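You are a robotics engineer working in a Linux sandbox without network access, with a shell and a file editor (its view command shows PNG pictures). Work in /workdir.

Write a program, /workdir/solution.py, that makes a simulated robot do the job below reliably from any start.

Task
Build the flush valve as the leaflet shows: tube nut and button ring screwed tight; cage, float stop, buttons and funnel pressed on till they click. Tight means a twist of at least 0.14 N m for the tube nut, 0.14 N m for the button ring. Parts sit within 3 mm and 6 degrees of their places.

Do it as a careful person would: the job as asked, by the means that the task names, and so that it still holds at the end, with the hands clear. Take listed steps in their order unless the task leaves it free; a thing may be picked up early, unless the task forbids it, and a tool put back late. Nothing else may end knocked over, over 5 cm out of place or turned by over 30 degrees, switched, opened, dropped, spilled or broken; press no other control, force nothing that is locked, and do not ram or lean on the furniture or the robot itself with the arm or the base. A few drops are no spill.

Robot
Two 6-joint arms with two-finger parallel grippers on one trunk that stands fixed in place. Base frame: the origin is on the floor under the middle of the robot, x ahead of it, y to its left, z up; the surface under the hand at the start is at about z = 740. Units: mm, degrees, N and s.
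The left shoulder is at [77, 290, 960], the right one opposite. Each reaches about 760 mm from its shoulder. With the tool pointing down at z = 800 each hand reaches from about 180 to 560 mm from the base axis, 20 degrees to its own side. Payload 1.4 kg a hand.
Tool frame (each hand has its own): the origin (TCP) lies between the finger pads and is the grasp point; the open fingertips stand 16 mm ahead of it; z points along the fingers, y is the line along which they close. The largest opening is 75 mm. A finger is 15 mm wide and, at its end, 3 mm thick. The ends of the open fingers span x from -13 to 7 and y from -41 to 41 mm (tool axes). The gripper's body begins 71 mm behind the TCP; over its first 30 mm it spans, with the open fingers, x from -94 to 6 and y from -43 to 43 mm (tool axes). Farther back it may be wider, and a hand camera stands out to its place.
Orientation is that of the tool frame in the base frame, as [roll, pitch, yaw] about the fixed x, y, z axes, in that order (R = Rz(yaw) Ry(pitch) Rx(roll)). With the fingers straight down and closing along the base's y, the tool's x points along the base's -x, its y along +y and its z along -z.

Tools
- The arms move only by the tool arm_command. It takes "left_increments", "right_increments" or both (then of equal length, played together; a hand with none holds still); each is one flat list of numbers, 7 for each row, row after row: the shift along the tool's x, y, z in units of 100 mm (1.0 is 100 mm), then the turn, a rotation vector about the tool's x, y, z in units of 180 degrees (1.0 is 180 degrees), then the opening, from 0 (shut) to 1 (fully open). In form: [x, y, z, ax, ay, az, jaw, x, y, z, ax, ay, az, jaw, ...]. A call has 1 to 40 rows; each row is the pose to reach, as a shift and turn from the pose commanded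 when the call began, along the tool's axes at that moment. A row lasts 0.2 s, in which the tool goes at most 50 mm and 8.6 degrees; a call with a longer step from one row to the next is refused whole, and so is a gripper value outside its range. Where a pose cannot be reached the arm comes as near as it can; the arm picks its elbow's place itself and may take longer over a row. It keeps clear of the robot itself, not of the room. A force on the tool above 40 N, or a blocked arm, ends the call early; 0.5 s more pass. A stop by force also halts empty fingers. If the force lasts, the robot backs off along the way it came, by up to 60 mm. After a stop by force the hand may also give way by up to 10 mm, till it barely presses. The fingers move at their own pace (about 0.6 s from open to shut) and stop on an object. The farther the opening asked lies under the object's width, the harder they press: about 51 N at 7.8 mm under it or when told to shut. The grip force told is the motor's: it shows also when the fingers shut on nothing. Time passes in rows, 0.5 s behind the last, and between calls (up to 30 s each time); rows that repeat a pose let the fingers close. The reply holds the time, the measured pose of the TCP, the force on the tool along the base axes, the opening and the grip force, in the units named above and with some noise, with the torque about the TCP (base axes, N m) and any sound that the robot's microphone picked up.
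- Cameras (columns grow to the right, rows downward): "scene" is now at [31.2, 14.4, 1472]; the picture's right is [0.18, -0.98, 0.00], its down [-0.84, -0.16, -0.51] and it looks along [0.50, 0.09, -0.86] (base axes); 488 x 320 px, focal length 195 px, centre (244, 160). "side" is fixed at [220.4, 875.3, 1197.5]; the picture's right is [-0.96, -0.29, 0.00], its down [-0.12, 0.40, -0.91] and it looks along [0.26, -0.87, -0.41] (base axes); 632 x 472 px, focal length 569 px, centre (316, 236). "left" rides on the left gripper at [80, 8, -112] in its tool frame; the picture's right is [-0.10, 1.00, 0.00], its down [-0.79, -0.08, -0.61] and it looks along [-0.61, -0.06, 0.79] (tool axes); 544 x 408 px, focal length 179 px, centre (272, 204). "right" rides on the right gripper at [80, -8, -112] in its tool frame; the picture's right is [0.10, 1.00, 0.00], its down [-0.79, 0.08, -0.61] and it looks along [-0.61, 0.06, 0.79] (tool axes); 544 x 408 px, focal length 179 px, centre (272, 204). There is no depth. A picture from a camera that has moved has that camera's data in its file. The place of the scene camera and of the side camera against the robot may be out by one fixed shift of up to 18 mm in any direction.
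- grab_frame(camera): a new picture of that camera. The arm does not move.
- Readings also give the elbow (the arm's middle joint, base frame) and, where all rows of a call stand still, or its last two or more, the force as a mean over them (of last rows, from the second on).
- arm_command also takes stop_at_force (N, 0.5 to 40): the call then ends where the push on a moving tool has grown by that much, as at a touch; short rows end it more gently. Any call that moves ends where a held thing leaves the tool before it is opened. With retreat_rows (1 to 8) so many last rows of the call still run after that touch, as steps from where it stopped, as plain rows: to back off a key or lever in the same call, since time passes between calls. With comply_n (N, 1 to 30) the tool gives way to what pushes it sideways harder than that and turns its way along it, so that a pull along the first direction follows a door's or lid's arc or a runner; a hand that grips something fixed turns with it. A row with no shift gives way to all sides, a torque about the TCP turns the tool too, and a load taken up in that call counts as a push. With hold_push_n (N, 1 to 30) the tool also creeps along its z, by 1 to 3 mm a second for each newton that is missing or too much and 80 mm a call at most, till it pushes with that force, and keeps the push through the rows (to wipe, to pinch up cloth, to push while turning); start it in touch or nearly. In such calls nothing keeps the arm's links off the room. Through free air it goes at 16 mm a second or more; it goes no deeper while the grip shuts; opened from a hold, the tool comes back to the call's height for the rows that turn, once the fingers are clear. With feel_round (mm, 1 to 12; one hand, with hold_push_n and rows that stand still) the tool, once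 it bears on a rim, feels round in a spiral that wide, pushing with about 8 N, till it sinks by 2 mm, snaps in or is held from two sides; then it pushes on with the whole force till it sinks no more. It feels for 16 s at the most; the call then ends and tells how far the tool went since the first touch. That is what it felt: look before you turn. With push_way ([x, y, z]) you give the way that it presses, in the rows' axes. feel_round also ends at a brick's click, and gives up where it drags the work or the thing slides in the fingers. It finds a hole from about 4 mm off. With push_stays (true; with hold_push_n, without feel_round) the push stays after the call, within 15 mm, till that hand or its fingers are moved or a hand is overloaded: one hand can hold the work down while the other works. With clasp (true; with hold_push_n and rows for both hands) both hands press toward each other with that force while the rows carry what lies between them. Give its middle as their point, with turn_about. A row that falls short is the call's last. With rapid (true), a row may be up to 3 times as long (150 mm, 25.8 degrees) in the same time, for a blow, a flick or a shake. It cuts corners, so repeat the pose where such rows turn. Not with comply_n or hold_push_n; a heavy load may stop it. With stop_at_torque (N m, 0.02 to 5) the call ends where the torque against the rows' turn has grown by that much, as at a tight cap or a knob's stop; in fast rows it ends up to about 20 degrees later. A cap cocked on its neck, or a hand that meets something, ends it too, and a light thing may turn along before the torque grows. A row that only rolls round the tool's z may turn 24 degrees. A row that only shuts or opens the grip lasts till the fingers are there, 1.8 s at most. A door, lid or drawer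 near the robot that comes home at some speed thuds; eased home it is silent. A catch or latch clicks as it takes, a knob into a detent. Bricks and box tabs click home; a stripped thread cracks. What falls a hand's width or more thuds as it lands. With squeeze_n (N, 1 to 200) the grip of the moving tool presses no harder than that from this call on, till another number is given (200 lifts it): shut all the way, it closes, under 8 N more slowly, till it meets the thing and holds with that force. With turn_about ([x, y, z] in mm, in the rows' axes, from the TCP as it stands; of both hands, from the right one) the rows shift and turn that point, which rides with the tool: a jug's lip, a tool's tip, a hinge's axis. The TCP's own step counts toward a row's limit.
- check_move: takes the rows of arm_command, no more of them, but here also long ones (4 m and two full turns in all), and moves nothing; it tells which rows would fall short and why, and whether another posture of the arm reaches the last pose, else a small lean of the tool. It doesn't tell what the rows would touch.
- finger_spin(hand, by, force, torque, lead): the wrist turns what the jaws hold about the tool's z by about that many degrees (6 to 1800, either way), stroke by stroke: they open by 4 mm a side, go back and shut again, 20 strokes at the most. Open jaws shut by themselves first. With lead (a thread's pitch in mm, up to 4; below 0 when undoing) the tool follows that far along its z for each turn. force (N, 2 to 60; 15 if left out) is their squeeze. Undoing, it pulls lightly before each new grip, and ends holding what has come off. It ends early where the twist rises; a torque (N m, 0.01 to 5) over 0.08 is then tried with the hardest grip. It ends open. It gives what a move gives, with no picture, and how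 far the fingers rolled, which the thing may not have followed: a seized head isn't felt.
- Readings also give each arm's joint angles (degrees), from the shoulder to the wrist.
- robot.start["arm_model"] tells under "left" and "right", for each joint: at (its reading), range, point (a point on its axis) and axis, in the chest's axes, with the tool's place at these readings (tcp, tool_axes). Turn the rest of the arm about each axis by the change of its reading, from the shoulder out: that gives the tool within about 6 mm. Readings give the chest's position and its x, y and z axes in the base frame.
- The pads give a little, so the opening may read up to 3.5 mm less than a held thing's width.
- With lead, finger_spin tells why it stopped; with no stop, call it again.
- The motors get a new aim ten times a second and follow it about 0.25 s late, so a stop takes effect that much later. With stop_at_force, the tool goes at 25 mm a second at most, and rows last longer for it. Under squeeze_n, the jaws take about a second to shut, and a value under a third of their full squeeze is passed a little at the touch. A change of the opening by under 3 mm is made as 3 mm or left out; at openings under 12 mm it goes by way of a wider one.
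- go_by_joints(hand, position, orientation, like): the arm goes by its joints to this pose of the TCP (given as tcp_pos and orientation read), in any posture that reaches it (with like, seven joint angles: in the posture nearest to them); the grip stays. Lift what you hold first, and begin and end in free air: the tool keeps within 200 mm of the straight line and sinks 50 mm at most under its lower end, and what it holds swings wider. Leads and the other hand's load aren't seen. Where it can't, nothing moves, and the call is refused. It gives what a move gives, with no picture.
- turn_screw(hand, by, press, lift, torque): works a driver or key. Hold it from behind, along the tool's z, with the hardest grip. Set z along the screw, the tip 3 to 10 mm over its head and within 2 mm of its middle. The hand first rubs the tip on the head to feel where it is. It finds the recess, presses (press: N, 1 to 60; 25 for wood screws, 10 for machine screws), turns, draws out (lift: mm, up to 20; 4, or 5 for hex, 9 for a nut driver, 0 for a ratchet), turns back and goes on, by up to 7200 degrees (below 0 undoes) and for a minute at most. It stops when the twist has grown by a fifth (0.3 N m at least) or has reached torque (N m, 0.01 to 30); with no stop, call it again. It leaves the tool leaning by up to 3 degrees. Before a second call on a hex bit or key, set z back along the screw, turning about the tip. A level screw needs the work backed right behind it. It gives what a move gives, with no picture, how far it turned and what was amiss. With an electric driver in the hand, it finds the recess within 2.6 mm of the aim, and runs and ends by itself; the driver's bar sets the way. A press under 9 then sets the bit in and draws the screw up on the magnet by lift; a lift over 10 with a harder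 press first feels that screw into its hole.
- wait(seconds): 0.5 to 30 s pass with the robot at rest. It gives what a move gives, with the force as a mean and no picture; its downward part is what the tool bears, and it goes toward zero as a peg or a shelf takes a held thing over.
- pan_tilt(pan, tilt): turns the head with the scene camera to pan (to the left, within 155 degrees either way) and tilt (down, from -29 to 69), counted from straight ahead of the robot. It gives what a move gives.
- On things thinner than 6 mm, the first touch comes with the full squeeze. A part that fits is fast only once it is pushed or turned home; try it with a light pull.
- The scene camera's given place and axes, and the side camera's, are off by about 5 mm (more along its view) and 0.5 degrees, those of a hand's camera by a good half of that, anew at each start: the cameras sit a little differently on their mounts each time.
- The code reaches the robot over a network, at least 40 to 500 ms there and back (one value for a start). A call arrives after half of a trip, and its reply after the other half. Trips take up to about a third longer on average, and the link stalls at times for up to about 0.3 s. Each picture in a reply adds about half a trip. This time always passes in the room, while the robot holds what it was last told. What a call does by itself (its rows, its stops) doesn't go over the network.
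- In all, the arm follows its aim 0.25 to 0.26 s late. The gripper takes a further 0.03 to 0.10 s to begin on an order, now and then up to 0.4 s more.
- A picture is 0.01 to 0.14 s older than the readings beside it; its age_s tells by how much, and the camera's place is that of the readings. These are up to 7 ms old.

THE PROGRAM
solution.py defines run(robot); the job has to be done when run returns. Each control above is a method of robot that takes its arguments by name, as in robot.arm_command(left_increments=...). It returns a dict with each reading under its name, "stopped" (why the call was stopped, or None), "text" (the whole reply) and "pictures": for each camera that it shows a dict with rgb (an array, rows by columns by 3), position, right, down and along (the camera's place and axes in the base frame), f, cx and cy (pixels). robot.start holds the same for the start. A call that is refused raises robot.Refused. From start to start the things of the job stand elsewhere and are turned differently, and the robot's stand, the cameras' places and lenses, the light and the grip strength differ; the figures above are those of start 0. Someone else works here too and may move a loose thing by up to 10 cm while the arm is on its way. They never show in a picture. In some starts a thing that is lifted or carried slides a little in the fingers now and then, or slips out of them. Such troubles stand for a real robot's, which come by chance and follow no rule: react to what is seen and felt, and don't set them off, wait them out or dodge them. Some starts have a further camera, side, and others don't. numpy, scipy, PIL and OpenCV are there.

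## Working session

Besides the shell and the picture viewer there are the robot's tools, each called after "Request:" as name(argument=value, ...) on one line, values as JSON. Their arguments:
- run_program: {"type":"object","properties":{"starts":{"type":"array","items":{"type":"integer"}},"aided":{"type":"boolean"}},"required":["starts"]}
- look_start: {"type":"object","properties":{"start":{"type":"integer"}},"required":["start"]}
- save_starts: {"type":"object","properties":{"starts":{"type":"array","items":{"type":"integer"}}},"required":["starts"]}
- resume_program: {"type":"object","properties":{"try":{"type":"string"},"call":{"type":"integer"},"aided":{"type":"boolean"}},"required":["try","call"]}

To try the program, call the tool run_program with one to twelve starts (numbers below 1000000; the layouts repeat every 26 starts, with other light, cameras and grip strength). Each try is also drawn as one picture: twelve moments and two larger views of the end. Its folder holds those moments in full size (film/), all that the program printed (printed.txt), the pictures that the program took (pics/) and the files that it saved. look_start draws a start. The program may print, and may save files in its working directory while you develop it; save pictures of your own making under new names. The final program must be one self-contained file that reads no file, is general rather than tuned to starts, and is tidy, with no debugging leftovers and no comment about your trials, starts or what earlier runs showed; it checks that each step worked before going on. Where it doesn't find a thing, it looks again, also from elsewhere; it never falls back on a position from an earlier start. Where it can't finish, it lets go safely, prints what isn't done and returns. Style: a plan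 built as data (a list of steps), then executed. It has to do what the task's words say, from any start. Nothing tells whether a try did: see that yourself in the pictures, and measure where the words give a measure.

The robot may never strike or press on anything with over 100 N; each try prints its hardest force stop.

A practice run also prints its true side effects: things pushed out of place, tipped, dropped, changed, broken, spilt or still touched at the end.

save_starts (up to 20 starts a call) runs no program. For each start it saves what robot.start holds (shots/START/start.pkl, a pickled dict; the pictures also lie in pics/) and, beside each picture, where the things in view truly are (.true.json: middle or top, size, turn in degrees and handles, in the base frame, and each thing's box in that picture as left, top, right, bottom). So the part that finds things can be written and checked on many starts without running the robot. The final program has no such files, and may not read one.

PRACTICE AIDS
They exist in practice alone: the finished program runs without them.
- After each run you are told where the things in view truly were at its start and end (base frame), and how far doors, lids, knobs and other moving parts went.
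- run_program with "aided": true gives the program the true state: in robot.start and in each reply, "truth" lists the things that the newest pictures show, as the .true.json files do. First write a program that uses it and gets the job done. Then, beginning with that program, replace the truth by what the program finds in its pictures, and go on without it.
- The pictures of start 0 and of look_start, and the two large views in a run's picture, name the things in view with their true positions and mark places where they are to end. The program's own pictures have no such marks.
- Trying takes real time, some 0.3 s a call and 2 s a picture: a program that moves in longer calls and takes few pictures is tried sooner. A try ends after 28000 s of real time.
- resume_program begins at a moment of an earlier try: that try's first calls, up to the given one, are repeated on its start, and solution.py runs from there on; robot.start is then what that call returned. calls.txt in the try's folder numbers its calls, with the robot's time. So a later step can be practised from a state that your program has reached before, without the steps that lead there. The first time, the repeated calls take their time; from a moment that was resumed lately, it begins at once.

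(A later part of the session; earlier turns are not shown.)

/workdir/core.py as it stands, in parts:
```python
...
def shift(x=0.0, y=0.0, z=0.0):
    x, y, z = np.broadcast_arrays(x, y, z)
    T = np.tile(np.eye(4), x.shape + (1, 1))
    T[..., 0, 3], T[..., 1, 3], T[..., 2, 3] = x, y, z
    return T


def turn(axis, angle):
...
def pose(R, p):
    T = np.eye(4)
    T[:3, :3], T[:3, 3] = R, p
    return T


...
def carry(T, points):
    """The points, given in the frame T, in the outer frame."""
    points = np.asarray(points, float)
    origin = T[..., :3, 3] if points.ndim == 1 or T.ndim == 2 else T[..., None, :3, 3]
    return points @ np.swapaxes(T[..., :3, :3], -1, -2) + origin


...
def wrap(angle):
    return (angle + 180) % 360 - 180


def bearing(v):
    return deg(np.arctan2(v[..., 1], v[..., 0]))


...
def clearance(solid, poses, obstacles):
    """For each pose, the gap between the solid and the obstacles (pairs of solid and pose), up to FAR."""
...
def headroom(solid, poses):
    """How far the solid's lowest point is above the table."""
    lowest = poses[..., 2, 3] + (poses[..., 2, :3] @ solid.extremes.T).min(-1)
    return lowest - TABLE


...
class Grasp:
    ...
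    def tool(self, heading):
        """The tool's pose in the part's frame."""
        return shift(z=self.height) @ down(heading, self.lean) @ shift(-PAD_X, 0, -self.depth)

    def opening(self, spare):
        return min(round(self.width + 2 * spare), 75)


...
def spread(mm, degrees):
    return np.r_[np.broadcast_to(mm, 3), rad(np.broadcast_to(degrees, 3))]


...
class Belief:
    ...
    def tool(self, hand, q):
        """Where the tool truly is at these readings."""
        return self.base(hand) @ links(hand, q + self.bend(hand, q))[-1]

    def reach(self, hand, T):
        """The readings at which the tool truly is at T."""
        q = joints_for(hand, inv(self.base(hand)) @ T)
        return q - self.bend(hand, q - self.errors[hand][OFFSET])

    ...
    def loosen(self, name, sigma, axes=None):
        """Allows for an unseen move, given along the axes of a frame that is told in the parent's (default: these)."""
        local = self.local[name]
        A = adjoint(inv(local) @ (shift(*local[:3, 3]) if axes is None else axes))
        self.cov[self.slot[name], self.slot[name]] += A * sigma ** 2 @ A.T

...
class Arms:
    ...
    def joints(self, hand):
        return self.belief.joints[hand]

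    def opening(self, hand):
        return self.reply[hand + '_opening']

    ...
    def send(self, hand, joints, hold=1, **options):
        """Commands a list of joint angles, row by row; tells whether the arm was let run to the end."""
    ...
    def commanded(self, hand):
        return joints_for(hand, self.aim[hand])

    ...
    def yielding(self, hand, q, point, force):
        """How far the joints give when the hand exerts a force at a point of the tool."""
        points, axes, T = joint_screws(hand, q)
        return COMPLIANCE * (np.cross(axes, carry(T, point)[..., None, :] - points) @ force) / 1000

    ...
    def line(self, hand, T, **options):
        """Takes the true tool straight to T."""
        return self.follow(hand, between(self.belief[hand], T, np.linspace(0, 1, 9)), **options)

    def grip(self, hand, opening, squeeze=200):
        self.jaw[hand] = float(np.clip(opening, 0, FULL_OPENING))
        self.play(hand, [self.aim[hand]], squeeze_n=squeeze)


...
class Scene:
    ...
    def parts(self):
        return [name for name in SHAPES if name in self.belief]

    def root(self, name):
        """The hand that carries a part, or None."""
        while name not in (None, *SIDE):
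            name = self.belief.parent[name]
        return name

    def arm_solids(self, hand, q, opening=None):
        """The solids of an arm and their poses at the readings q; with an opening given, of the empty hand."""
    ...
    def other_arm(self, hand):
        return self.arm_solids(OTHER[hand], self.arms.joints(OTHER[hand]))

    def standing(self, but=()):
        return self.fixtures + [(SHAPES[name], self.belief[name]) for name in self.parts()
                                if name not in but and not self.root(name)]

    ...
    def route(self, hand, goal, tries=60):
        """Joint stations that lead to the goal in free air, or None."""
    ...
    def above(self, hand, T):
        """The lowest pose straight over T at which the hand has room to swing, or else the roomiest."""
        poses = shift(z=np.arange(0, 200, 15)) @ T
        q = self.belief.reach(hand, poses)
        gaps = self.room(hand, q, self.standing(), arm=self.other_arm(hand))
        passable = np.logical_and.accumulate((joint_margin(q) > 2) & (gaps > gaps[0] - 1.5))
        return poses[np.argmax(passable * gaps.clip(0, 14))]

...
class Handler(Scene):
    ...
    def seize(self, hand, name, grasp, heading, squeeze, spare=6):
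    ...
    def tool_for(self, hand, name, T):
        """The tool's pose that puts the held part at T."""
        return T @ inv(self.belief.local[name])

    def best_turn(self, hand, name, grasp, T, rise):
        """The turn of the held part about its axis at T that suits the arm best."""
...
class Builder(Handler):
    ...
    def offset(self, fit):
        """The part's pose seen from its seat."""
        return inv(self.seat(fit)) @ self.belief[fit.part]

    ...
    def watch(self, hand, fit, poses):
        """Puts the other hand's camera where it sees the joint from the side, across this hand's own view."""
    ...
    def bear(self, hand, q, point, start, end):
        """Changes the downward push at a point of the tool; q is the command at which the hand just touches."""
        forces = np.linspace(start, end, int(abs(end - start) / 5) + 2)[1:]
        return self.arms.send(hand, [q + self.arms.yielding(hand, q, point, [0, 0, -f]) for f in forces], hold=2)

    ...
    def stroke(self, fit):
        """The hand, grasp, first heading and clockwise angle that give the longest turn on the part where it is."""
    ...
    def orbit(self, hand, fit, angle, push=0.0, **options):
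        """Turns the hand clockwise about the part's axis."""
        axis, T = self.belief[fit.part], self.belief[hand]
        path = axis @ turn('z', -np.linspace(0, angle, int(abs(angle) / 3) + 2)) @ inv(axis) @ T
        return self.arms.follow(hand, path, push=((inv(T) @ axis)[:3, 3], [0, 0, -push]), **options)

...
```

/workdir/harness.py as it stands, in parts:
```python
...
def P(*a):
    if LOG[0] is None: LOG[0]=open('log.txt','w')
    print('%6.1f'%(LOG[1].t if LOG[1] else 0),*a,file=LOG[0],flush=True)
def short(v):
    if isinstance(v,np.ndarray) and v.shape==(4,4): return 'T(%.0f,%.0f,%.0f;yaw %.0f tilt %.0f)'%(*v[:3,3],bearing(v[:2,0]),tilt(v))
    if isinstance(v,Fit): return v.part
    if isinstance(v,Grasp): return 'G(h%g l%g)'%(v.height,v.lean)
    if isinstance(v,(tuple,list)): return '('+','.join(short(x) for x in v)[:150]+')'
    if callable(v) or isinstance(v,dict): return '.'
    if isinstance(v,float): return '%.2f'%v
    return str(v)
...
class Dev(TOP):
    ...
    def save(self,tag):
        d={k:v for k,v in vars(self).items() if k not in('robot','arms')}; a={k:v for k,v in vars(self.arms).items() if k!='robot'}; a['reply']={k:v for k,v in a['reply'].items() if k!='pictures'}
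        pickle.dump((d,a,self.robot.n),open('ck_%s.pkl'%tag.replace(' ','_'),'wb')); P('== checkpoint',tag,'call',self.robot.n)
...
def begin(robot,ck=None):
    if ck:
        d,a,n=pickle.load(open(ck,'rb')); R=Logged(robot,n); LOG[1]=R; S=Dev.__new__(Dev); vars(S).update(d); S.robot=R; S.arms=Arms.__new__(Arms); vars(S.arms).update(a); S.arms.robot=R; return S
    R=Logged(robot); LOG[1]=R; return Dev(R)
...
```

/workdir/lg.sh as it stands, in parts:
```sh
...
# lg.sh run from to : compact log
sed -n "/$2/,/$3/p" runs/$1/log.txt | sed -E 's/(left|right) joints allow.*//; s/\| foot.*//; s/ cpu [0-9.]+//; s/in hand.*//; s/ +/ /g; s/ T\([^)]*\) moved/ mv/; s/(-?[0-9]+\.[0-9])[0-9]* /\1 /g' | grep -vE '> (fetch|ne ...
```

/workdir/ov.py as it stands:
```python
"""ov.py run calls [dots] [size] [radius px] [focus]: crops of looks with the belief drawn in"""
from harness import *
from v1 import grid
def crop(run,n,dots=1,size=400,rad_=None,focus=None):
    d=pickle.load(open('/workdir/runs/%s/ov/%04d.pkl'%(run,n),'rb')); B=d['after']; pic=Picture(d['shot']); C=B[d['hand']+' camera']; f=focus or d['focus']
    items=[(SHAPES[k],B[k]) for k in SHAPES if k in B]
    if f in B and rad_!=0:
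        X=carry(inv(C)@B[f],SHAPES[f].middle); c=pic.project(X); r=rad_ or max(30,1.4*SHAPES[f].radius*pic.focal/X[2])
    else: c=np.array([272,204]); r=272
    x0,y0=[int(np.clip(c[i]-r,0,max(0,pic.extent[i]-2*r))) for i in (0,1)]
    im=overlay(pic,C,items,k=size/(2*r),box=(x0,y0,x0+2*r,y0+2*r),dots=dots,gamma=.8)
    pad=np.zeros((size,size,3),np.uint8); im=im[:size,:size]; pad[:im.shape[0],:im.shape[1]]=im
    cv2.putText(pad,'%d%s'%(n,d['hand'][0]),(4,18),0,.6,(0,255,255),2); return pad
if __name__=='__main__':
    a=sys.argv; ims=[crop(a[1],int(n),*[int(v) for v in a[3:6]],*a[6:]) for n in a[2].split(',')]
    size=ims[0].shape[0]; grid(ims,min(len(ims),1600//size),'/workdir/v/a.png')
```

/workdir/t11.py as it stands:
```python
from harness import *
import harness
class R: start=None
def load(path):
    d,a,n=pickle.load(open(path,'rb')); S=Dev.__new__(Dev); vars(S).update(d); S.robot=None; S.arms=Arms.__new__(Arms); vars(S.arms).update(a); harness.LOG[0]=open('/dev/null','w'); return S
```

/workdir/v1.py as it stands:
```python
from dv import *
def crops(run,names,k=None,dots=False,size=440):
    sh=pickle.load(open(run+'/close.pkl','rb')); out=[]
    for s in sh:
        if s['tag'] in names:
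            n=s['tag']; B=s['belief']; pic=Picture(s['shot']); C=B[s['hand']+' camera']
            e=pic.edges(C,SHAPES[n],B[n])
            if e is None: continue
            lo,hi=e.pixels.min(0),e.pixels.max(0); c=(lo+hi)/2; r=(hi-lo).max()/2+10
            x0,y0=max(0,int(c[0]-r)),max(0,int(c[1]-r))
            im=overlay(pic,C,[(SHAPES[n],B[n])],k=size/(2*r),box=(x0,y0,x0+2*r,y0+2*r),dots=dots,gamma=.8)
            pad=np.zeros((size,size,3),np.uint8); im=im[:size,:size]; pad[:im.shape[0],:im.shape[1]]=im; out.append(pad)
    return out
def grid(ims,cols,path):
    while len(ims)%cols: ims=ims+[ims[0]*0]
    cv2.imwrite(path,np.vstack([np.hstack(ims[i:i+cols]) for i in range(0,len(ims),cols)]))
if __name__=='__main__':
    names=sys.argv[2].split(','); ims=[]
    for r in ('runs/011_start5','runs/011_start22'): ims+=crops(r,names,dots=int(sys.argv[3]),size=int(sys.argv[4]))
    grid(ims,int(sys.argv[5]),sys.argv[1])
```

```bash
cd /workdir && grep -vE 'look [lr] |moved' runs/015_start24/log.txt | sed -E 's/ +/ /g' | cut -c1-170
```

```text
 0.0 > stroke nut
 0.0 < stroke (right,G(h9.5 l-25),-180.00,120) cpu 0.7
 0.0 > watch right nut (T(325,-107,787;yaw -146 tilt 155),T(326,-109,787;yaw -176 tilt 155),T(325,-112,787;yaw 154 tilt 155),T(323,-114,787;yaw 124 tilt 155),T(321,-115,7
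 0.0 > travel left T(254,40,794;yaw -120 tilt 155)
 263.8 #161 arm l rows 29 255.5 31.7 794.3 F 3 -0 -0 M -0.05 0.10 -0.06 jaw 18.3 0 
 263.8 < watch True cpu 0.9
 263.8 > seize right nut G(h9.5 l-25) -180.00 20 4
 263.8 > travel right T(325,-107,815;yaw -146 tilt 155)
 265.9 #162 arm r rows 6 322.8 -115.8 916.9 F 0 0 -2 M 0.02 -0.04 0.00 jaw 49.9 0 
 271.9 #163 arm r rows 24 318.3 -106.1 861.0 F 1 0 -0 M 0.02 0.02 -0.01 jaw 49.9 0 
 273.7 #164 arm r rows 5 320.7 -105.2 817.9 F -0 -1 1 M -0.04 0.05 -0.01 jaw 49.9 0 
 273.7 > close_on right nut G(h9.5 l-25) . 20
 276.5 #166 arm r rows 4 319.2 -108.0 788.1 F 1 1 0 M -0.05 0.11 -0.02 jaw 49.9 0 
 279.2 #169 arm r rows 2 322.7 -104.7 787.1 F 1 1 -1 M 0.03 0.04 -0.03 jaw 49.9 0 
 281.4 #171 arm r rows 2 322.1 -104.4 789.8 F 2 1 -1 M 0.01 -0.04 0.00 jaw 49.9 0 
 283.9 #173 arm r rows 1 {'squeeze_n': 20} 322.5 -105.5 789.5 F -1 -1 -0 M -0.11 0.09 0.01 jaw 40.9 16 
 286.4 #174 arm r rows 8 323.1 -109.8 788.5 F 3 2 1 M 0.07 0.14 0.03 jaw 40.9 17 
 288.9 #175 arm r rows 8 321.6 -113.7 788.0 F 4 2 2 M -0.01 -0.10 0.08 jaw 40.9 17 
 288.9 TRUE [('foot', [325.0, -57.0, 790.0], -97.0), ('nut', [318.0, -111.0, 778.0], 156.0)] z 7.2
 293.6 #179 arm r rows 8 320.5 -116.7 787.2 F 4 2 2 M -0.08 0.01 0.02 jaw 40.9 16 
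 296.1 #180 arm r rows 8 317.4 -118.8 787.2 F 2 0 4 M -0.07 0.00 0.03 jaw 40.9 16 
 296.1 TRUE [('foot', [327.0, -59.0, 790.0], -100.0), ('nut', [317.0, -113.0, 777.0], 96.0)] z 6.6
 296.1 STROKE 0 120 -2.926255824152719
 300.0 #185 arm r rows 1 316.5 -117.2 787.7 F -1 -1 2 M -0.08 -0.05 -0.03 jaw 40.9 16 
 301.3 #186 arm r rows 1 {'squeeze_n': 200} 315.4 -117.6 787.2 F 1 0 1 M 0.00 -0.03 -0.02 jaw 49.9 0 
 306.3 #187 arm r rows 20 317.2 -110.5 789.1 F -1 -1 1 M 0.04 0.02 -0.03 jaw 49.9 0 
 307.7 #188 arm r rows 2 318.0 -108.2 788.8 F 0 0 -0 M 0.02 0.02 0.00 jaw 49.9 0 
 309.4 #189 arm r rows 1 {'squeeze_n': 20} 319.0 -109.4 789.2 F -0 -1 1 M 0.09 -0.04 0.00 jaw 41.4 18 
 311.8 #190 arm r rows 8 318.1 -114.3 788.1 F -1 -0 2 M 0.10 0.01 0.04 jaw 41.4 17 
 314.4 #191 arm r rows 8 314.5 -118.0 787.3 F 1 1 2 M 0.17 -0.01 -0.01 jaw 41.4 17 
 314.4 TRUE [('foot', [333.0, -66.0, 790.0], -113.0), ('nut', [311.0, -116.0, 777.0], 38.0)] z 7.0
 314.4 STROKE 1 180 -12.641333955051948
 317.9 #195 arm r rows 1 313.9 -117.9 788.1 F 4 1 0 M -0.01 -0.02 0.03 jaw 41.4 18 
 319.2 #196 arm r rows 1 {'squeeze_n': 200} 313.9 -117.8 787.6 F 0 -0 1 M 0.05 0.01 0.03 jaw 50.4 0 
 319.2 TRUE [('foot', [333.0, -66.0, 790.0], -113.0), ('nut', [311.0, -117.0, 777.0], 37.0)] z 6.2
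 325.0 #201 arm r rows 11 314.4 -112.8 789.2 F -1 -2 1 M 0.03 0.01 -0.08 jaw 50.2 0 
 326.3 #202 arm r rows 2 311.7 -112.8 788.0 F 1 0 -1 M -0.01 0.03 0.00 jaw 50.2 0 
 326.3 == checkpoint snug call 202
 328.2 #203 arm r rows 1 {'squeeze_n': 200} 311.6 -112.9 788.1 F 3 2 -0 M -0.08 0.07 -0.01 jaw 41.1 60 
 330.1 #204 arm r rows 5 312.0 -112.4 785.9 F -1 -1 9 M 0.07 -0.09 0.03 jaw 41.1 60 
 331.6 #205 arm r rows 3 312.6 -112.8 785.7 F 4 3 8 M -0.03 -0.03 0.12 jaw 41.1 60 
 331.6 TIGHT 12 3 hand turned -2.1 [ 3.72 2.96 8.16 -0.03 -0.03 0.12]
 333.1 #206 arm r rows 3 313.0 -113.0 785.7 F 2 2 9 M -0.05 0.07 0.07 jaw 41.1 60 
 333.1 TIGHT 12 6 hand turned -5.2 [ 2.13 1.65 8.99 -0.05 0.07 0.07]
 334.7 #207 arm r rows 3 311.9 -113.9 786.0 F 4 3 8 M 0.07 -0.01 0.11 jaw 41.1 60 
 334.7 TIGHT 12 9 hand turned -8.2 [ 3.56 2.87 8.06 0.07 -0.01 0.11]
 336.2 #208 arm r rows 3 310.7 -114.5 786.0 F -2 -1 9 M 0.22 -0.07 0.04 jaw 41.1 60 
 336.2 TIGHT 12 12 hand turned -10.9 [-2.17 -0.89 8.66 0.22 -0.07 0.04]
 337.7 #209 arm r rows 3 310.8 -114.5 785.8 F 4 2 8 M 0.19 0.13 0.03 jaw 41.1 60 
 337.7 TIGHT 12 15 hand turned -14.0 [3.75 2.12 7.74 0.19 0.13 0.03]
 339.1 #210 arm r rows 3 309.9 -115.5 785.9 F 4 3 8 M 0.24 0.03 0.05 jaw 41.1 60 
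 339.1 TIGHT 12 18 hand turned -17.1 [4.19 2.89 7.68 0.24 0.03 0.05]
 341.0 #211 arm r rows 5 308.6 -115.3 787.5 F -2 -1 1 M 0.08 -0.03 0.02 jaw 41.1 60 
 341.0 TRUE [('foot', [324.0, -63.0, 790.0], -104.0), ('nut', [311.0, -117.0, 777.0], 34.0)] z 7.8
 344.6 #215 arm r rows 1 308.7 -115.4 787.5 F -0 -0 0 M 0.07 -0.01 0.02 jaw 41.1 60 
 345.9 #216 arm r rows 1 {'squeeze_n': 200} 308.7 -115.4 787.5 F -0 -0 0 M -0.02 0.09 0.03 jaw 50.2 0 
 347.7 #217 arm r rows 4 308.9 -113.7 822.4 F 2 1 -4 M 0.03 -0.07 0.04 jaw 50.2 0 
 347.7 TRUE [('foot', [324.0, -63.0, 790.0], -104.0), ('nut', [311.0, -117.0, 777.0], 34.0)] z 6.2
 347.7 == checkpoint tight call 221
```

```bash
cd /workdir && cat > solution.py <<'E'
import sys; sys.path.insert(0,'/workdir')
from harness import *
def screw(S,fit):
    A,B=S.arms,S.belief; hand,grasp,first,span=S.stroke(fit)
    home=grasp.tool(first)
    w=S.watch(hand,fit,[B[fit.part]@turn('z',-a)@home for a in np.linspace(0,span,5)]+[shift(z=60)@B[fit.part]@home])
    S.seize(hand,fit.part,grasp,first,20,4)
    def look(tag=''):
        B.loosen('foot',spread([1.5,1.5,.02],[.1,.1,2])); B.loosen(fit.part,spread([.1,.1,.7],.3)); y=bearing(B['foot'][:2,0])
        for c in [OTHER[hand]]*w+[hand]: S.look(c,('foot',spread([8,8,.1],[.2,.2,25])))
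        t=S.robot.truth; P('TRUE',tag,[(t[n]['centre'],t[n]['yaw']) for n in ('foot',fit.part) if n in t],'rel',wrap(t[fit.part]['yaw']-t['foot']['yaw']),'z %.1f'%S.offset(fit)[2,3],'hand %.1f'%bearing(B[hand][:2,1]))
        return wrap(bearing(B['foot'][:2,0])-y)
    for k in range(8):
        look('gripped')
        q=A.commanded(hand); pt=(inv(B[hand])@B[fit.part])[:3,3]; axis,T=B[fit.part],B[hand]
        S.bear(hand,q,pt,0,12)
        angles=np.arange(3,span+1,3.)
        qa=q+B.reach(hand,axis@turn('z',-angles)@inv(axis)@T)-B.reach(hand,T)
        ok=A.send(hand,qa+A.yielding(hand,qa,pt,[0,0,-12]),hold=0,stop_at_torque=.12)
        done=-wrap(bearing(B[hand][:2,1])-bearing(T[:2,1]))
        turned=look('turned')
        A.send(hand,[A.joints(hand)+A.yielding(hand,A.joints(hand),pt,[0,0,-3])])
        A.grip(hand,grasp.opening(4)); look('open')
        assert S.orbit(hand,fit,-done)
        T=pose(B[hand][:3,:3],carry(B[fit.part],[0,0,grasp.height])-B[hand][:3,:3]@[PAD_X,0,grasp.depth]); A.line(hand,T)
        if not ok or abs(turned)>40: S.save('snug'); break
        A.grip(hand,0,20)
        assert A.opening(hand)>grasp.width-4
def run(robot):
    S=begin(robot,'/workdir/runs/014_start24/ck_nut.pkl'); B=S.belief
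    try:
        screw(S,PLAN[1]); S.save('tight')
    except Exception: S.save('fail'); P(traceback.format_exc()); print(traceback.format_exc()[-200:])
E
```

```text
(no output)
```

Request:
resume_program(try="014_start24", call=160, aided=true)

```text
start 24: the program ran to its end; ended at 546 s after 158 calls; force stops 0; side effects: none; picture: runs/016_start24/film.png
truly, at the start (base frame, mm): valve foot middle [460.0, 34.0, 790.0], turned 83.0 degrees; valve seal middle [354.0, -2.0, 747.0], turned 45.0 degrees; valve piston middle [257.0, 457.0, 774.0], turned -146.0 degrees; ring float middle [532.0, 188.0, 755.0], turned -92.0 degrees; overflow tube middle [544.0, -76.0, 807.0], turned -115.0 degrees; side float middle [472.0, 286.0, 754.0], turned 115.0 degrees; valve cover middle [494.0, -355.0, 755.0], turned -48.0 degrees; tube nut middle [345.0, 128.0, 747.0], turned -126.0 degrees; valve cage middle [377.0, 256.0, 768.0], turned -134.0 degrees; float stop middle [459.0, 378.0, 748.0], turned 166.0 degrees; button ring middle [333.0, -154.0, 747.0], turned 53.0 degrees; large flush button middle [443.0, 168.0, 749.0], turned -139.0 degrees; small flush button middle [362.0, -235.0, 747.0], turned 129.0 degrees; overflow funnel middle [431.0, -215.0, 753.0], turned -64.0 degrees; leaflet middle [760.0, 157.0, 873.0], turned -94.0 degrees
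truly, at the end (base frame, mm): valve foot middle [269.0, -81.0, 790.0], turned -95.0 degrees; valve seal middle [350.0, -316.0, 747.0], turned 1.0 degrees; valve piston middle [257.0, 457.0, 774.0], turned -146.0 degrees; ring float middle [532.0, 188.0, 755.0], turned -92.0 degrees; overflow tube middle [265.0, -136.0, 823.0], turned -167.0 degrees; side float middle [472.0, 286.0, 754.0], turned 115.0 degrees; valve cover middle [494.0, -355.0, 755.0], turned -48.0 degrees; tube nut middle [265.0, -136.0, 773.0], turned 32.0 degrees; valve cage middle [377.0, 256.0, 768.0], turned -134.0 degrees; float stop middle [459.0, 378.0, 748.0], turned 166.0 degrees; button ring middle [351.0, 405.0, 747.0], turned -9.0 degrees; large flush button middle [443.0, 168.0, 749.0], turned -139.0 degrees; small flush button middle [362.0, -235.0, 747.0], turned 129.0 degrees; overflow funnel middle [431.0, -215.0, 753.0], turned -64.0 degrees
run
    screw(S,PLAN[1]); S.save('tight')
    ~~~~~^^^^^^^^^^^
  File "solution.py", line 28, in screw
    assert A.opening(hand)>grasp.width-4
           ^^^^^^^^^^^^^^^^^^^^^^^^^^^^^
AssertionError
```

```bash
cd /workdir && grep -E 'TRUE|stop_at|heard|Error|checkp' runs/016_start24/log.txt | sed -E 's/ +/ /g; s/\.0\b//g' | cut -c1-250
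```

```text
 284.9 TRUE gripped [([323, -55, 790], -92), ([321, -110, 778], -145)] rel -53 z 7.6 hand 124.4
 301.2 #180 arm r rows 40 {'stop_at_torque': 0.12} 317.5 -117.7 785.3 F 2 0 11 M -0.05 0.16 0.07 jaw 40.9 16 
 301.2 TRUE turned [([323, -57, 790], -95), ([317, -112, 777], 95)] rel -170 z 6.5 hand 4.7
 306.7 TRUE open [([323, -58, 790], -95), ([318, -112, 777], 95)] rel -170 z 6 hand 4.6
 317.3 TRUE gripped [([323, -58, 790], -95), ([318, -113, 777], 95)] rel -170 z 5.8 hand 124.3
 332.9 #199 arm r rows 40 {'stop_at_torque': 0.12} 311.7 -118.2 782 F 4 -1 11 M -0.11 0.19 0.10 jaw 41.4 17 
 332.9 TRUE turned [([322, -61, 790], -100), ([312, -115, 777], -23)] rel 77 z 6.5 hand 4.6
 338.2 TRUE open [([322, -61, 790], -101), ([312, -115, 777], -23)] rel 78 z 5.9 hand 4.4
 349.3 TRUE gripped [([318, -59, 790], -95), ([314, -113, 777], -18)] rel 77 z 6 hand 123.9
 366 #217 arm r rows 40 {'stop_at_torque': 0.12} 308.8 -116.9 782.2 F 2 1 10 M -0.07 0.21 0.03 jaw 41.8 16 
 366 TRUE turned [([318, -61, 790], -100), ([308, -116, 776], -135)] rel -35 z 4.9 hand 4.2
 371.3 TRUE open [([318, -62, 790], -100), ([308, -116, 776], -135)] rel -35 z 4.9 hand 4.1
 381.5 TRUE gripped [([311, -59, 790], -92), ([309, -114, 776], -126)] rel -34 z 4.8 hand 123.8
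 396.1 #234 arm r rows 40 {'stop_at_torque': 0.12} 305.7 -116.3 780.4 F 2 1 10 M -0.14 -0.15 0.03 jaw 41.6 16 
 396.1 TRUE turned [([310, -61, 790], -94), ([306, -115, 775], 116)] rel -150 z 4 hand 4.9
 401.3 TRUE open [([310, -61, 790], -94), ([306, -115, 775], 117)] rel -149 z 4 hand 4.8
 412.1 TRUE gripped [([308, -60, 790], -92), ([306, -115, 775], 119)] rel -149 z 3.8 hand 123.9
 427.3 #252 arm r rows 40 {'stop_at_torque': 0.12} 303.6 -121.9 780.4 F 2 2 10 M 0.06 -0.18 0.06 jaw 41.1 17 
 427.3 TRUE turned [([308, -61, 790], -95), ([303, -116, 775], 4)] rel 99 z 3.4 hand 5.2
 432.7 TRUE open [([307, -61, 790], -95), ([303, -116, 775], 4)] rel 99 z 3.4 hand 5.1
 443.9 TRUE gripped [([307, -61, 790], -94), ([302, -115, 775], 5)] rel 99 z 3.2 hand 124
 460.8 #270 arm r rows 40 {'stop_at_torque': 0.12} 301.4 -120.5 779.6 F 4 1 9 M 0.04 0.31 0.04 jaw 41.6 16 
 460.8 TRUE turned [([307, -62, 790], -96), ([301, -117, 774], -112)] rel -16 z 2.7 hand 3.9
 466 TRUE open [([307, -62, 790], -96), ([301, -117, 774], -112)] rel -16 z 2.8 hand 3.7
 477 TRUE gripped [([296, -62, 790], -85), ([301, -117, 774], -101)] rel -16 z 3.4 hand 123.3
 495.4 #288 arm r rows 40 {'stop_at_torque': 0.12} 296.3 -122.8 778.8 F 1 2 9 M -0.03 -0.07 0.04 jaw 41.6 16 
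 495.4 TRUE turned [([299, -63, 790], -94), ([296, -118, 773], 141)] rel -125 z 3.3 hand 5
 500.9 TRUE open [([299, -64, 790], -94), ([296, -118, 774], 141)] rel -125 z 2 hand 4.9
 511.3 TRUE gripped [([290, -64, 790], -86), ([294, -119, 774], 149)] rel -125 z 3 hand 123
 529.4 #305 arm r rows 40 {'stop_at_torque': 0.12} 288.8 -125.1 777.3 F 2 1 9 M -0.04 -0.15 0.04 jaw 41.6 18 
 529.4 TRUE turned [([294, -66, 790], -95), ([288, -121, 773], 29)] rel 124 z 1.9 hand 4.6
 534.9 TRUE open [([294, -66, 790], -96), ([288, -121, 773], 29)] rel 125 z 1.5 hand 4.6
 546.2 == checkpoint fail call 318
AssertionError
```

```bash
cd /workdir && tail -32 runs/016_start24/log.txt | head -22 | sed -E 's/ +/ /g' | cut -c1-330; tail -3 runs/016_start24/calls.txt; ls runs/016_start24/ov | tail -4; ls runs/016_start24/film
```

```text
 511.3 look l #302 foot:30 nuut:91 riat:96 cpu 0.3
 511.3 nut T(294,-120,765;yaw -148 tilt 2) moved [-1.1 -1.5 0. ] seat off [-0.15 0.57 2.08] tilt [ 0.7 -1.3] | foot T(299,-55,740;yaw -94 tilt 0)
 511.3 look r #303 foot:72 tube:40 nuut:56 seal:94 riat:99 cage:30 siat:100 coer:77 laon:82 smon:83 fuel:90 cpu 1.1
 511.3 nut T(293,-119,766;yaw -140 tilt 2) moved [-1. 0.8 1.1] seat off [-0.32 0.55 2.97] tilt [ 0.6 -1.3] | foot T(290,-55,740;yaw -87 tilt 1)
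 511.3 TRUE gripped [([290.0, -64.0, 790.0], -86.0), ([294.0, -119.0, 774.0], 149.0)] rel -125.0 z 3.0 hand 123.0
 516.1 #304 arm r rows 5 292.7 -113.2 782.1 F 0 0 10 M 0.03 0.00 0.02 jaw 42.2 17 
 529.4 #305 arm r rows 40 {'stop_at_torque': 0.12} 288.8 -125.1 777.3 F 2 1 9 M -0.04 -0.15 0.04 jaw 41.6 18 
 529.4 look l #307 foot:61 tube:0 nuut:70 riat:97 cpu 0.4
 529.4 nut T(289,-121,766;yaw -149 tilt 3) moved [-4.6 -1.8 -0.5] seat off [-0.33 0.55 2.2 ] tilt [ 1. -1.7] | foot T(294,-57,740;yaw -95 tilt 1)
 529.4 look r #309 foot:66 tube:69 nuut:73 coer:59 fuel:87 cpu 0.4
 529.4 nut T(288,-121,766;yaw -149 tilt 3) moved [-0.1 -0.3 0.2] seat off [-0.3 0.75 1.89] tilt [ 0.9 -1.4] | foot T(294,-57,740;yaw -95 tilt 1)
 529.4 TRUE turned [([294.0, -66.0, 790.0], -95.0), ([288.0, -121.0, 773.0], 29.0)] rel 124.0 z 1.9 hand 4.6
 533.8 #310 arm r rows 2 289.3 -124.5 777.8 F 0 0 4 M 0.06 -0.06 0.00 jaw 41.6 17 
 534.9 #311 arm r rows 1 {'squeeze_n': 200} 288.3 -127.3 774.5 F -1 1 3 M 0.08 -0.01 0.00 jaw 49.5 0 
 534.9 look l #313 foot:75 nuut:74 riat:98 cpu 0.2
 534.9 nut T(288,-121,766;yaw -149 tilt 3) moved [-0.3 -0.6 -0.5] seat off [-0.33 0.77 1.38] tilt [ 1. -1.8] | foot T(294,-58,740;yaw -96 tilt 1)
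 534.9 look r #315 foot:61 tube:40 nuut:84 coer:37 fuel:83 cpu 0.3
 534.9 nut T(288,-121,766;yaw -149 tilt 3) moved [-0.1 0.1 0.2] seat off [-0.41 0.59 1.55] tilt [ 1. -1.8] | foot T(294,-58,740;yaw -96 tilt 1)
 534.9 TRUE open [([294.0, -66.0, 790.0], -96.0), ([288.0, -121.0, 773.0], 29.0)] rel 125.0 z 1.5 hand 4.6
 542.2 #316 arm r rows 19 294.2 -114.0 778.5 F 0 0 1 M 0.01 0.04 -0.04 jaw 49.5 0 
 543.7 #317 arm r rows 3 285.2 -116.9 781.4 F 1 0 -2 M 0.03 0.01 0.02 jaw 49.5 0 
 546.2 #318 arm r rows 1 {'squeeze_n': 20} 283.9 -116.4 782.4 F 1 0 -0 M -0.06 0.03 -0.08 jaw 21.3 0 stopped in row 1 (right hand): the held thing left the tool; the commanded pose is now the measured one 
316 542.2 s arm_command
317 543.7 s arm_command
318 546.2 s arm_command
0307.pkl
0309.pkl
0313.pkl
0315.pkl
00_255s.png
01_272s.png
02_287s.png
03_318s.png
04_335s.png
05_353s.png
06_372s.png
07_396s.png
08_427s.png
09_495s.png
10_529s.png
11_546s.png
```

```bash
cd /workdir && python3 ov.py 016_start24 301,303,307,309,313,315 1 500 0 >/dev/null; python3 - <<'E'
import cv2
from ov import *
ims=[crop('016_start24',n,d,530,r) for n,d,r in ((307,0,110),(309,0,150),(309,1,150))]
grid(ims,3,'/workdir/v/a.png')
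E
```

```text
Traceback (most recent call last):
  File "/workdir/ov.py", line 15, in <module>
    a=sys.argv; ims=[crop(a[1],int(n),*[int(v) for v in a[3:6]],*a[6:]) for n in a[2].split(',')]
                     ~~~~^^^^^^^^^^^^^^^^^^^^^^^^^^^^^^^^^^^^^^^^^^^^^^
  File "/workdir/ov.py", line 5, in crop
    d=pickle.load(open('/workdir/runs/%s/ov/%04d.pkl'%(run,n),'rb')); B=d['after']; pic=Picture(d['shot']); C=B[d['hand']+' camera']; f=focus or d['focus']
                  ~~~~^^^^^^^^^^^^^^^^^^^^^^^^^^^^^^^^^^^^^^^^^^^^^
FileNotFoundError: [Errno 2] No such file or directory: '/workdir/runs/016_start24/ov/0301.pkl'
```

View /workdir/v/a.png

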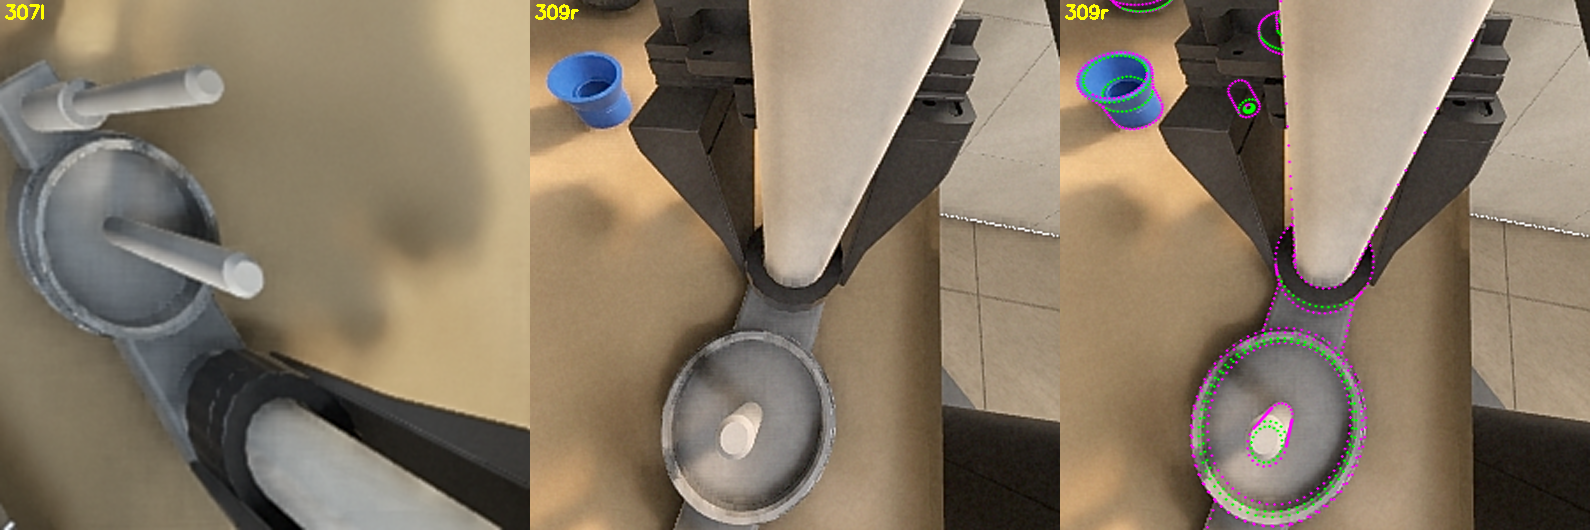

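```bash
cd /workdir && grep -l heard runs/*/log.txt; grep -c . runs/012_start24/log.txt; sed -n '/> fit cage/,$p' runs/012_start24/log.txt | grep -E '#[0-9]+ arm|seat off' | tail -32 | sed -E 's/(left|right) joints allow.*//; s/\| foot.*//; s/in hand.*//; s/ +/ /g; s/, / /g' | cut -c1-190; ls runs/012_start24/*.pkl; tail -2 runs/012_start24/calls.txt
```

```text
runs/012_start24/log.txt
runs/014_start24/log.txt
539
 440.0 #234 arm l rows 6 [351.3 280.5 777.6] F [-0.5 -0.2 1.6] M [0.01 0.02 0.02] jaw 69.5 0.1 
 442.9 #236 arm l rows 1 {'squeeze_n': 35} [349.7 279.6 776.1] F [-0.03 -0.16 0.89] M [0.01 -0.09 -0.07] jaw 56.3 35.4 
 444.6 #237 arm l rows 4 [348.7 280.7 805.6] F [3.2 0.2 -2.6] M [0.02 0.07 -0.03] jaw 56.3 35.5 
 452.1 #239 arm l rows 24 [320.7 -50.8 935.0] F [0.3 0.1 0.7] M [0.02 -0.02 -0.01] jaw 56.3 35.7 
 461.6 #240 arm r rows 33 [447.1 -45.1 776.3] F [-7.4 -0.6 2.3] M [0.03 -0.11 0.02] jaw 27.5 0.1 
 461.6 cage T(324,-42,848;yaw -24 tilt 1) moved [ 0.3 1.3 -1.5] seat off [-3.39 1.43 92.05] tilt [ 1. -0.1] 
 461.6 cage T(324,-42,848;yaw -24 tilt 1) moved [0.1 0. 0.5] seat off [-3.33 1.44 92.56] tilt [ 1. -0.1] 
 466.1 #243 arm l rows 3 [318.5 -51.8 923.5] F [-1.9 0.7 -0.1] M [0.06 -0.02 0.04] jaw 56.3 35.4 
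 466.1 cage T(322,-44,838;yaw -25 tilt 1) moved [ 0.2 0.3 -0.3] seat off [-1.34 -0.05 82.45] tilt [0.4 0.2] 
 466.1 cage T(322,-45,839;yaw -25 tilt 1) moved [-0. -0.3 0.2] seat off [-1.05 -0.07 82.69] tilt [0.4 0.2] 
 471.3 #246 arm l rows 7 [318.1 -51.9 914.0] F [0.74 -0.07 0.15] M [0.02 0.02 -0.02] jaw 56.3 35.2 
 474.2 #247 arm l rows 10 [315.7 -51.6 850.8] F [-0.1 0.2 0.3] M [0.06 0.04 0.04] jaw 56.3 36.3 
 474.2 cage T(318,-45,766;yaw -25 tilt 1) moved [-0.4 -0.7 -0.8] seat off [-0.14 -3.69 9.65] tilt [-0.1 0.6] 
 474.2 cage T(319,-45,766;yaw -25 tilt 1) moved [0.5 0.4 0.4] seat off [-0.64 -3.42 10.02] tilt [0.1 0.5] 
 478.1 #250 arm l rows 2 [318.2 -52.1 850.8] F [0.2 0.0 0.1] M [-0.05 0.01 0.03] jaw 56.3 35.4 
 478.1 cage T(321,-45,766;yaw -25 tilt 0) moved [-0.4 -0.2 -0. ] seat off [ 0.04 -0.75 9.89] tilt [0. 0.] 
 478.1 cage T(321,-46,766;yaw -25 tilt 0) moved [ 0. -0.1 -0.1] seat off [ 0.1 -0.72 9.84] tilt [0. 0.] 
 483.1 #253 arm l rows 7 [318.4 -51.9 841.8] F [-2.97 1.02 2.11] M [0.1 0.01 0.03] jaw 56.3 35.7 
 483.1 cage T(321,-46,757;yaw -25 tilt 1) moved [-0.3 -0.8 0.1] seat off [ 1.44 -0.22 1.11] tilt [-0.4 0.4] 
 483.1 cage T(321,-46,757;yaw -25 tilt 0) moved [0.2 0.4 0.3] seat off [0.85 0.17 1.46] tilt [-0.1 0.2] 
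 487.5 #256 arm l rows 4 [317.9 -50.8 838.3] F [-2.18 0.7 10.09] M [0.16 -0.04 -0.02] jaw 56.3 35.6 
 489.2 #257 arm l rows 4 [316.5 -50.4 836.0] F [0.36 0.72 17.59] M [0.17 0.1 -0.01] jaw 56.3 35.4 
 490.9 #258 arm l rows 4 [313.8 -48.8 832.1] F [-1.02 0.67 24.47] M [0.21 -0.06 0.07] jaw 56.3 35.1 
 492.6 #259 arm l rows 4 [311.4 -47.6 826.6] F [1.88 0.11 29.52] M [0.17 0.15 -0.04] jaw 56.3 35.7 
 494.2 #260 arm l rows 4 [310.3 -53.2 845.3] F [0.23 0.99 37.19] M [-0.09 -0.05 -0.06] jaw 56.3 35.2 stopped in row 4 (left hand): the arm was blocked; the commanded pose is now the measured
 496.5 #261 arm l rows 9 [301.9 -48.7 848.1] F [-4.3 0.8 0.6] M [0.06 -0.09 0.0] jaw 56.3 35.6 stopped in row 7 (left hand): the force on the tool passed its limit at 41 N (the readings are 
 499.2 #262 arm l rows 9 [315.8 -51.7 837.8] F [-1.7 1.2 3.9] M [-0.31 0.11 -0.07] jaw 56.3 34.9 
 500.2 #263 arm l rows 1 [314.7 -52.5 837.6] F [0.7 1.1 4.7] M [-0.34 0.2 0.01] jaw 56.3 35.8 
 501.5 #264 arm l rows 1 {'squeeze_n': 200} [319.4 -47.1 824.3] F [0.54 -0.26 1.6] M [-0.13 -0.02 -0.04] jaw 66.2 0.0 
 503.2 #265 arm l rows 4 [322.7 -40.2 823.6] F [-0.1 -0.2 -1.7] M [-0.01 -0.03 -0.03] jaw 66.2 0.0 
 503.2 cage T(320,-45,756;yaw -26 tilt 0) moved [-0.7 -0.4 2. ] seat off [ 0.3 -0.45 -0.25] tilt [ 0. -0.2] 
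 503.2 cage T(320,-45,756;yaw -26 tilt 0) moved [ 0.1 -0.1 0.1] seat off [ 0.35 -0.34 -0.17] tilt [ 0. -0.3] 
runs/012_start24/ck_cage.pkl
runs/012_start24/ck_foot.pkl
runs/012_start24/ck_nut.pkl
runs/012_start24/ck_piston.pkl
runs/012_start24/ck_ring_float.pkl
runs/012_start24/ck_seal.pkl
runs/012_start24/ck_tube.pkl
266 503.7 s grab_frame
267 505.0 s grab_frame
```

```bash
cd /workdir && grep heard runs/012_start24/log.txt | sed -E 's/(left|right) joints allow[^|]*//' | cut -c1-600; grep '#260 arm' runs/012_start24/log.txt | cut -c100-900;  grep '#261 arm' runs/012_start24/log.txt | cut -c100-900; ls start0 start0/pics; python3 - <<'E'
import cv2
im=cv2.imread('/workdir/start0/pics/000_side.png'); print(im.shape)
E
ls v | head -50
```

```text
 490.9     #258 arm l rows 4  [313.8, -48.8, 832.1] F [-1.02, 0.67, 24.47] M [0.21, -0.06, 0.07] jaw 56.3 35.1  | heard: snap
aw 56.3 35.2 stopped in row 4 (left hand): the arm was blocked; the commanded pose is now the measured one left joints allow a turn about the tool's z of: [230.0, -10.0] | stops so far: 1 | stopped in row 4 (left hand): the arm was blocked; the commanded pose is now the measured one
3 35.6 stopped in row 7 (left hand): the force on the tool passed its limit at 41 N (the readings are from after the stop); the commanded pose is now the measured one left joints allow a turn about the tool's z of: [230.0, -10.0] | stops so far: 2, the hardest at 41 N | stopped in row 7 (left hand): the force on the tool passed its limit at 41 N (the readings are from after the stop); the commanded pose is now the measured one
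start0:
pics

start0/pics:
000_left.json
000_left.png
000_right.json
000_right.png
000_scene.json
000_scene.png
000_side.json
000_side.png
(472, 632, 3)
a.png
b.png
fit.txt
```

```bash
cd /workdir
cat >> t11.py <<'E'
def why(S,hand,q):
    """gap per solid/obstacle"""
    q=np.atleast_2d(q); names=['tips','body','cam']+[n for n in S.parts() if S.root(n)==hand]+['upper','fore','wrist']
    obs=list(zip(['wall','leaflet']+[n for n in S.parts() if not S.root(n)],S.standing()))+[('trunk',(TRUNK,np.eye(4)))]+[('other%d'%k,o) for k,o in enumerate(S.other_arm(hand))]
    out=[]
    for n,(s,T) in zip(names,S.arm_solids(hand,q)):
        for m,o in obs:
            if m=='trunk' and n in('upper','fore','wrist'): continue
            g=clearance(s,T,[o]).min()
            if g<19: out.append('%s-%s %.0f'%(n,m,g))
        if headroom(s,T).min()<19: out.append('%s-table %.0f'%(n,headroom(s,T).min()))
    return out
E
python3 - <<'E'
from t11 import *
S=load('runs/014_start11/ck_fail.pkl'); B=S.belief; hand='left'; name='ring float'
g=Grasp(19,43.8,7,10); T=shift(305,-150,TABLE); T=T@turn('z',S.best_turn(hand,name,g,T,40)); goal=S.tool_for(hand,name,shift(z=25)@T)
last=S.above(hand,goal); q=B.reach(hand,last); print(short(goal),short(last),q,why(S,hand,q),why(S,hand,S.arms.joints(hand)))
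print(S.route(hand,q)); 
for z in (0,880,940,1000):
  qq=B.reach(hand,shift(z=max(z-last[2,3],25))@last); print(z,qq,why(S,hand,qq),why(S,hand,np.linspace(qq,q,10)))
print(why(S,hand,np.linspace(S.arms.joints(hand),q,40)))
E
```

```text
T(307,-150,790;yaw -170 tilt 171) T(307,-150,790;yaw -170 tilt 171) [60.06 64.76 46.21 63.19 97.83 69.62] ['body-tube 16'] []
[array([ 29.93,  13.18,  83.41,  80.4 ,  79.29, -82.53]), array([ 67.61,  38.89,  26.  ,  84.  , 111.17,  76.66]), array([60.06, 64.76, 46.21, 63.19, 97.83, 69.62])]
0 [60.04 63.71 42.54 67.9  97.83 69.6 ] ['body-tube 16'] ['body-tube 15']
880 [60.   70.85 13.4  89.91 97.83 69.56] [] ['body-tube 14']
940 [59.96 64.81 13.41 95.96 97.83 69.53] [] ['body-tube 15']
1000 [ 59.93  59.31  13.41 101.47  97.83  69.49] [] ['body-tube 15']
['body-tube -2']
```

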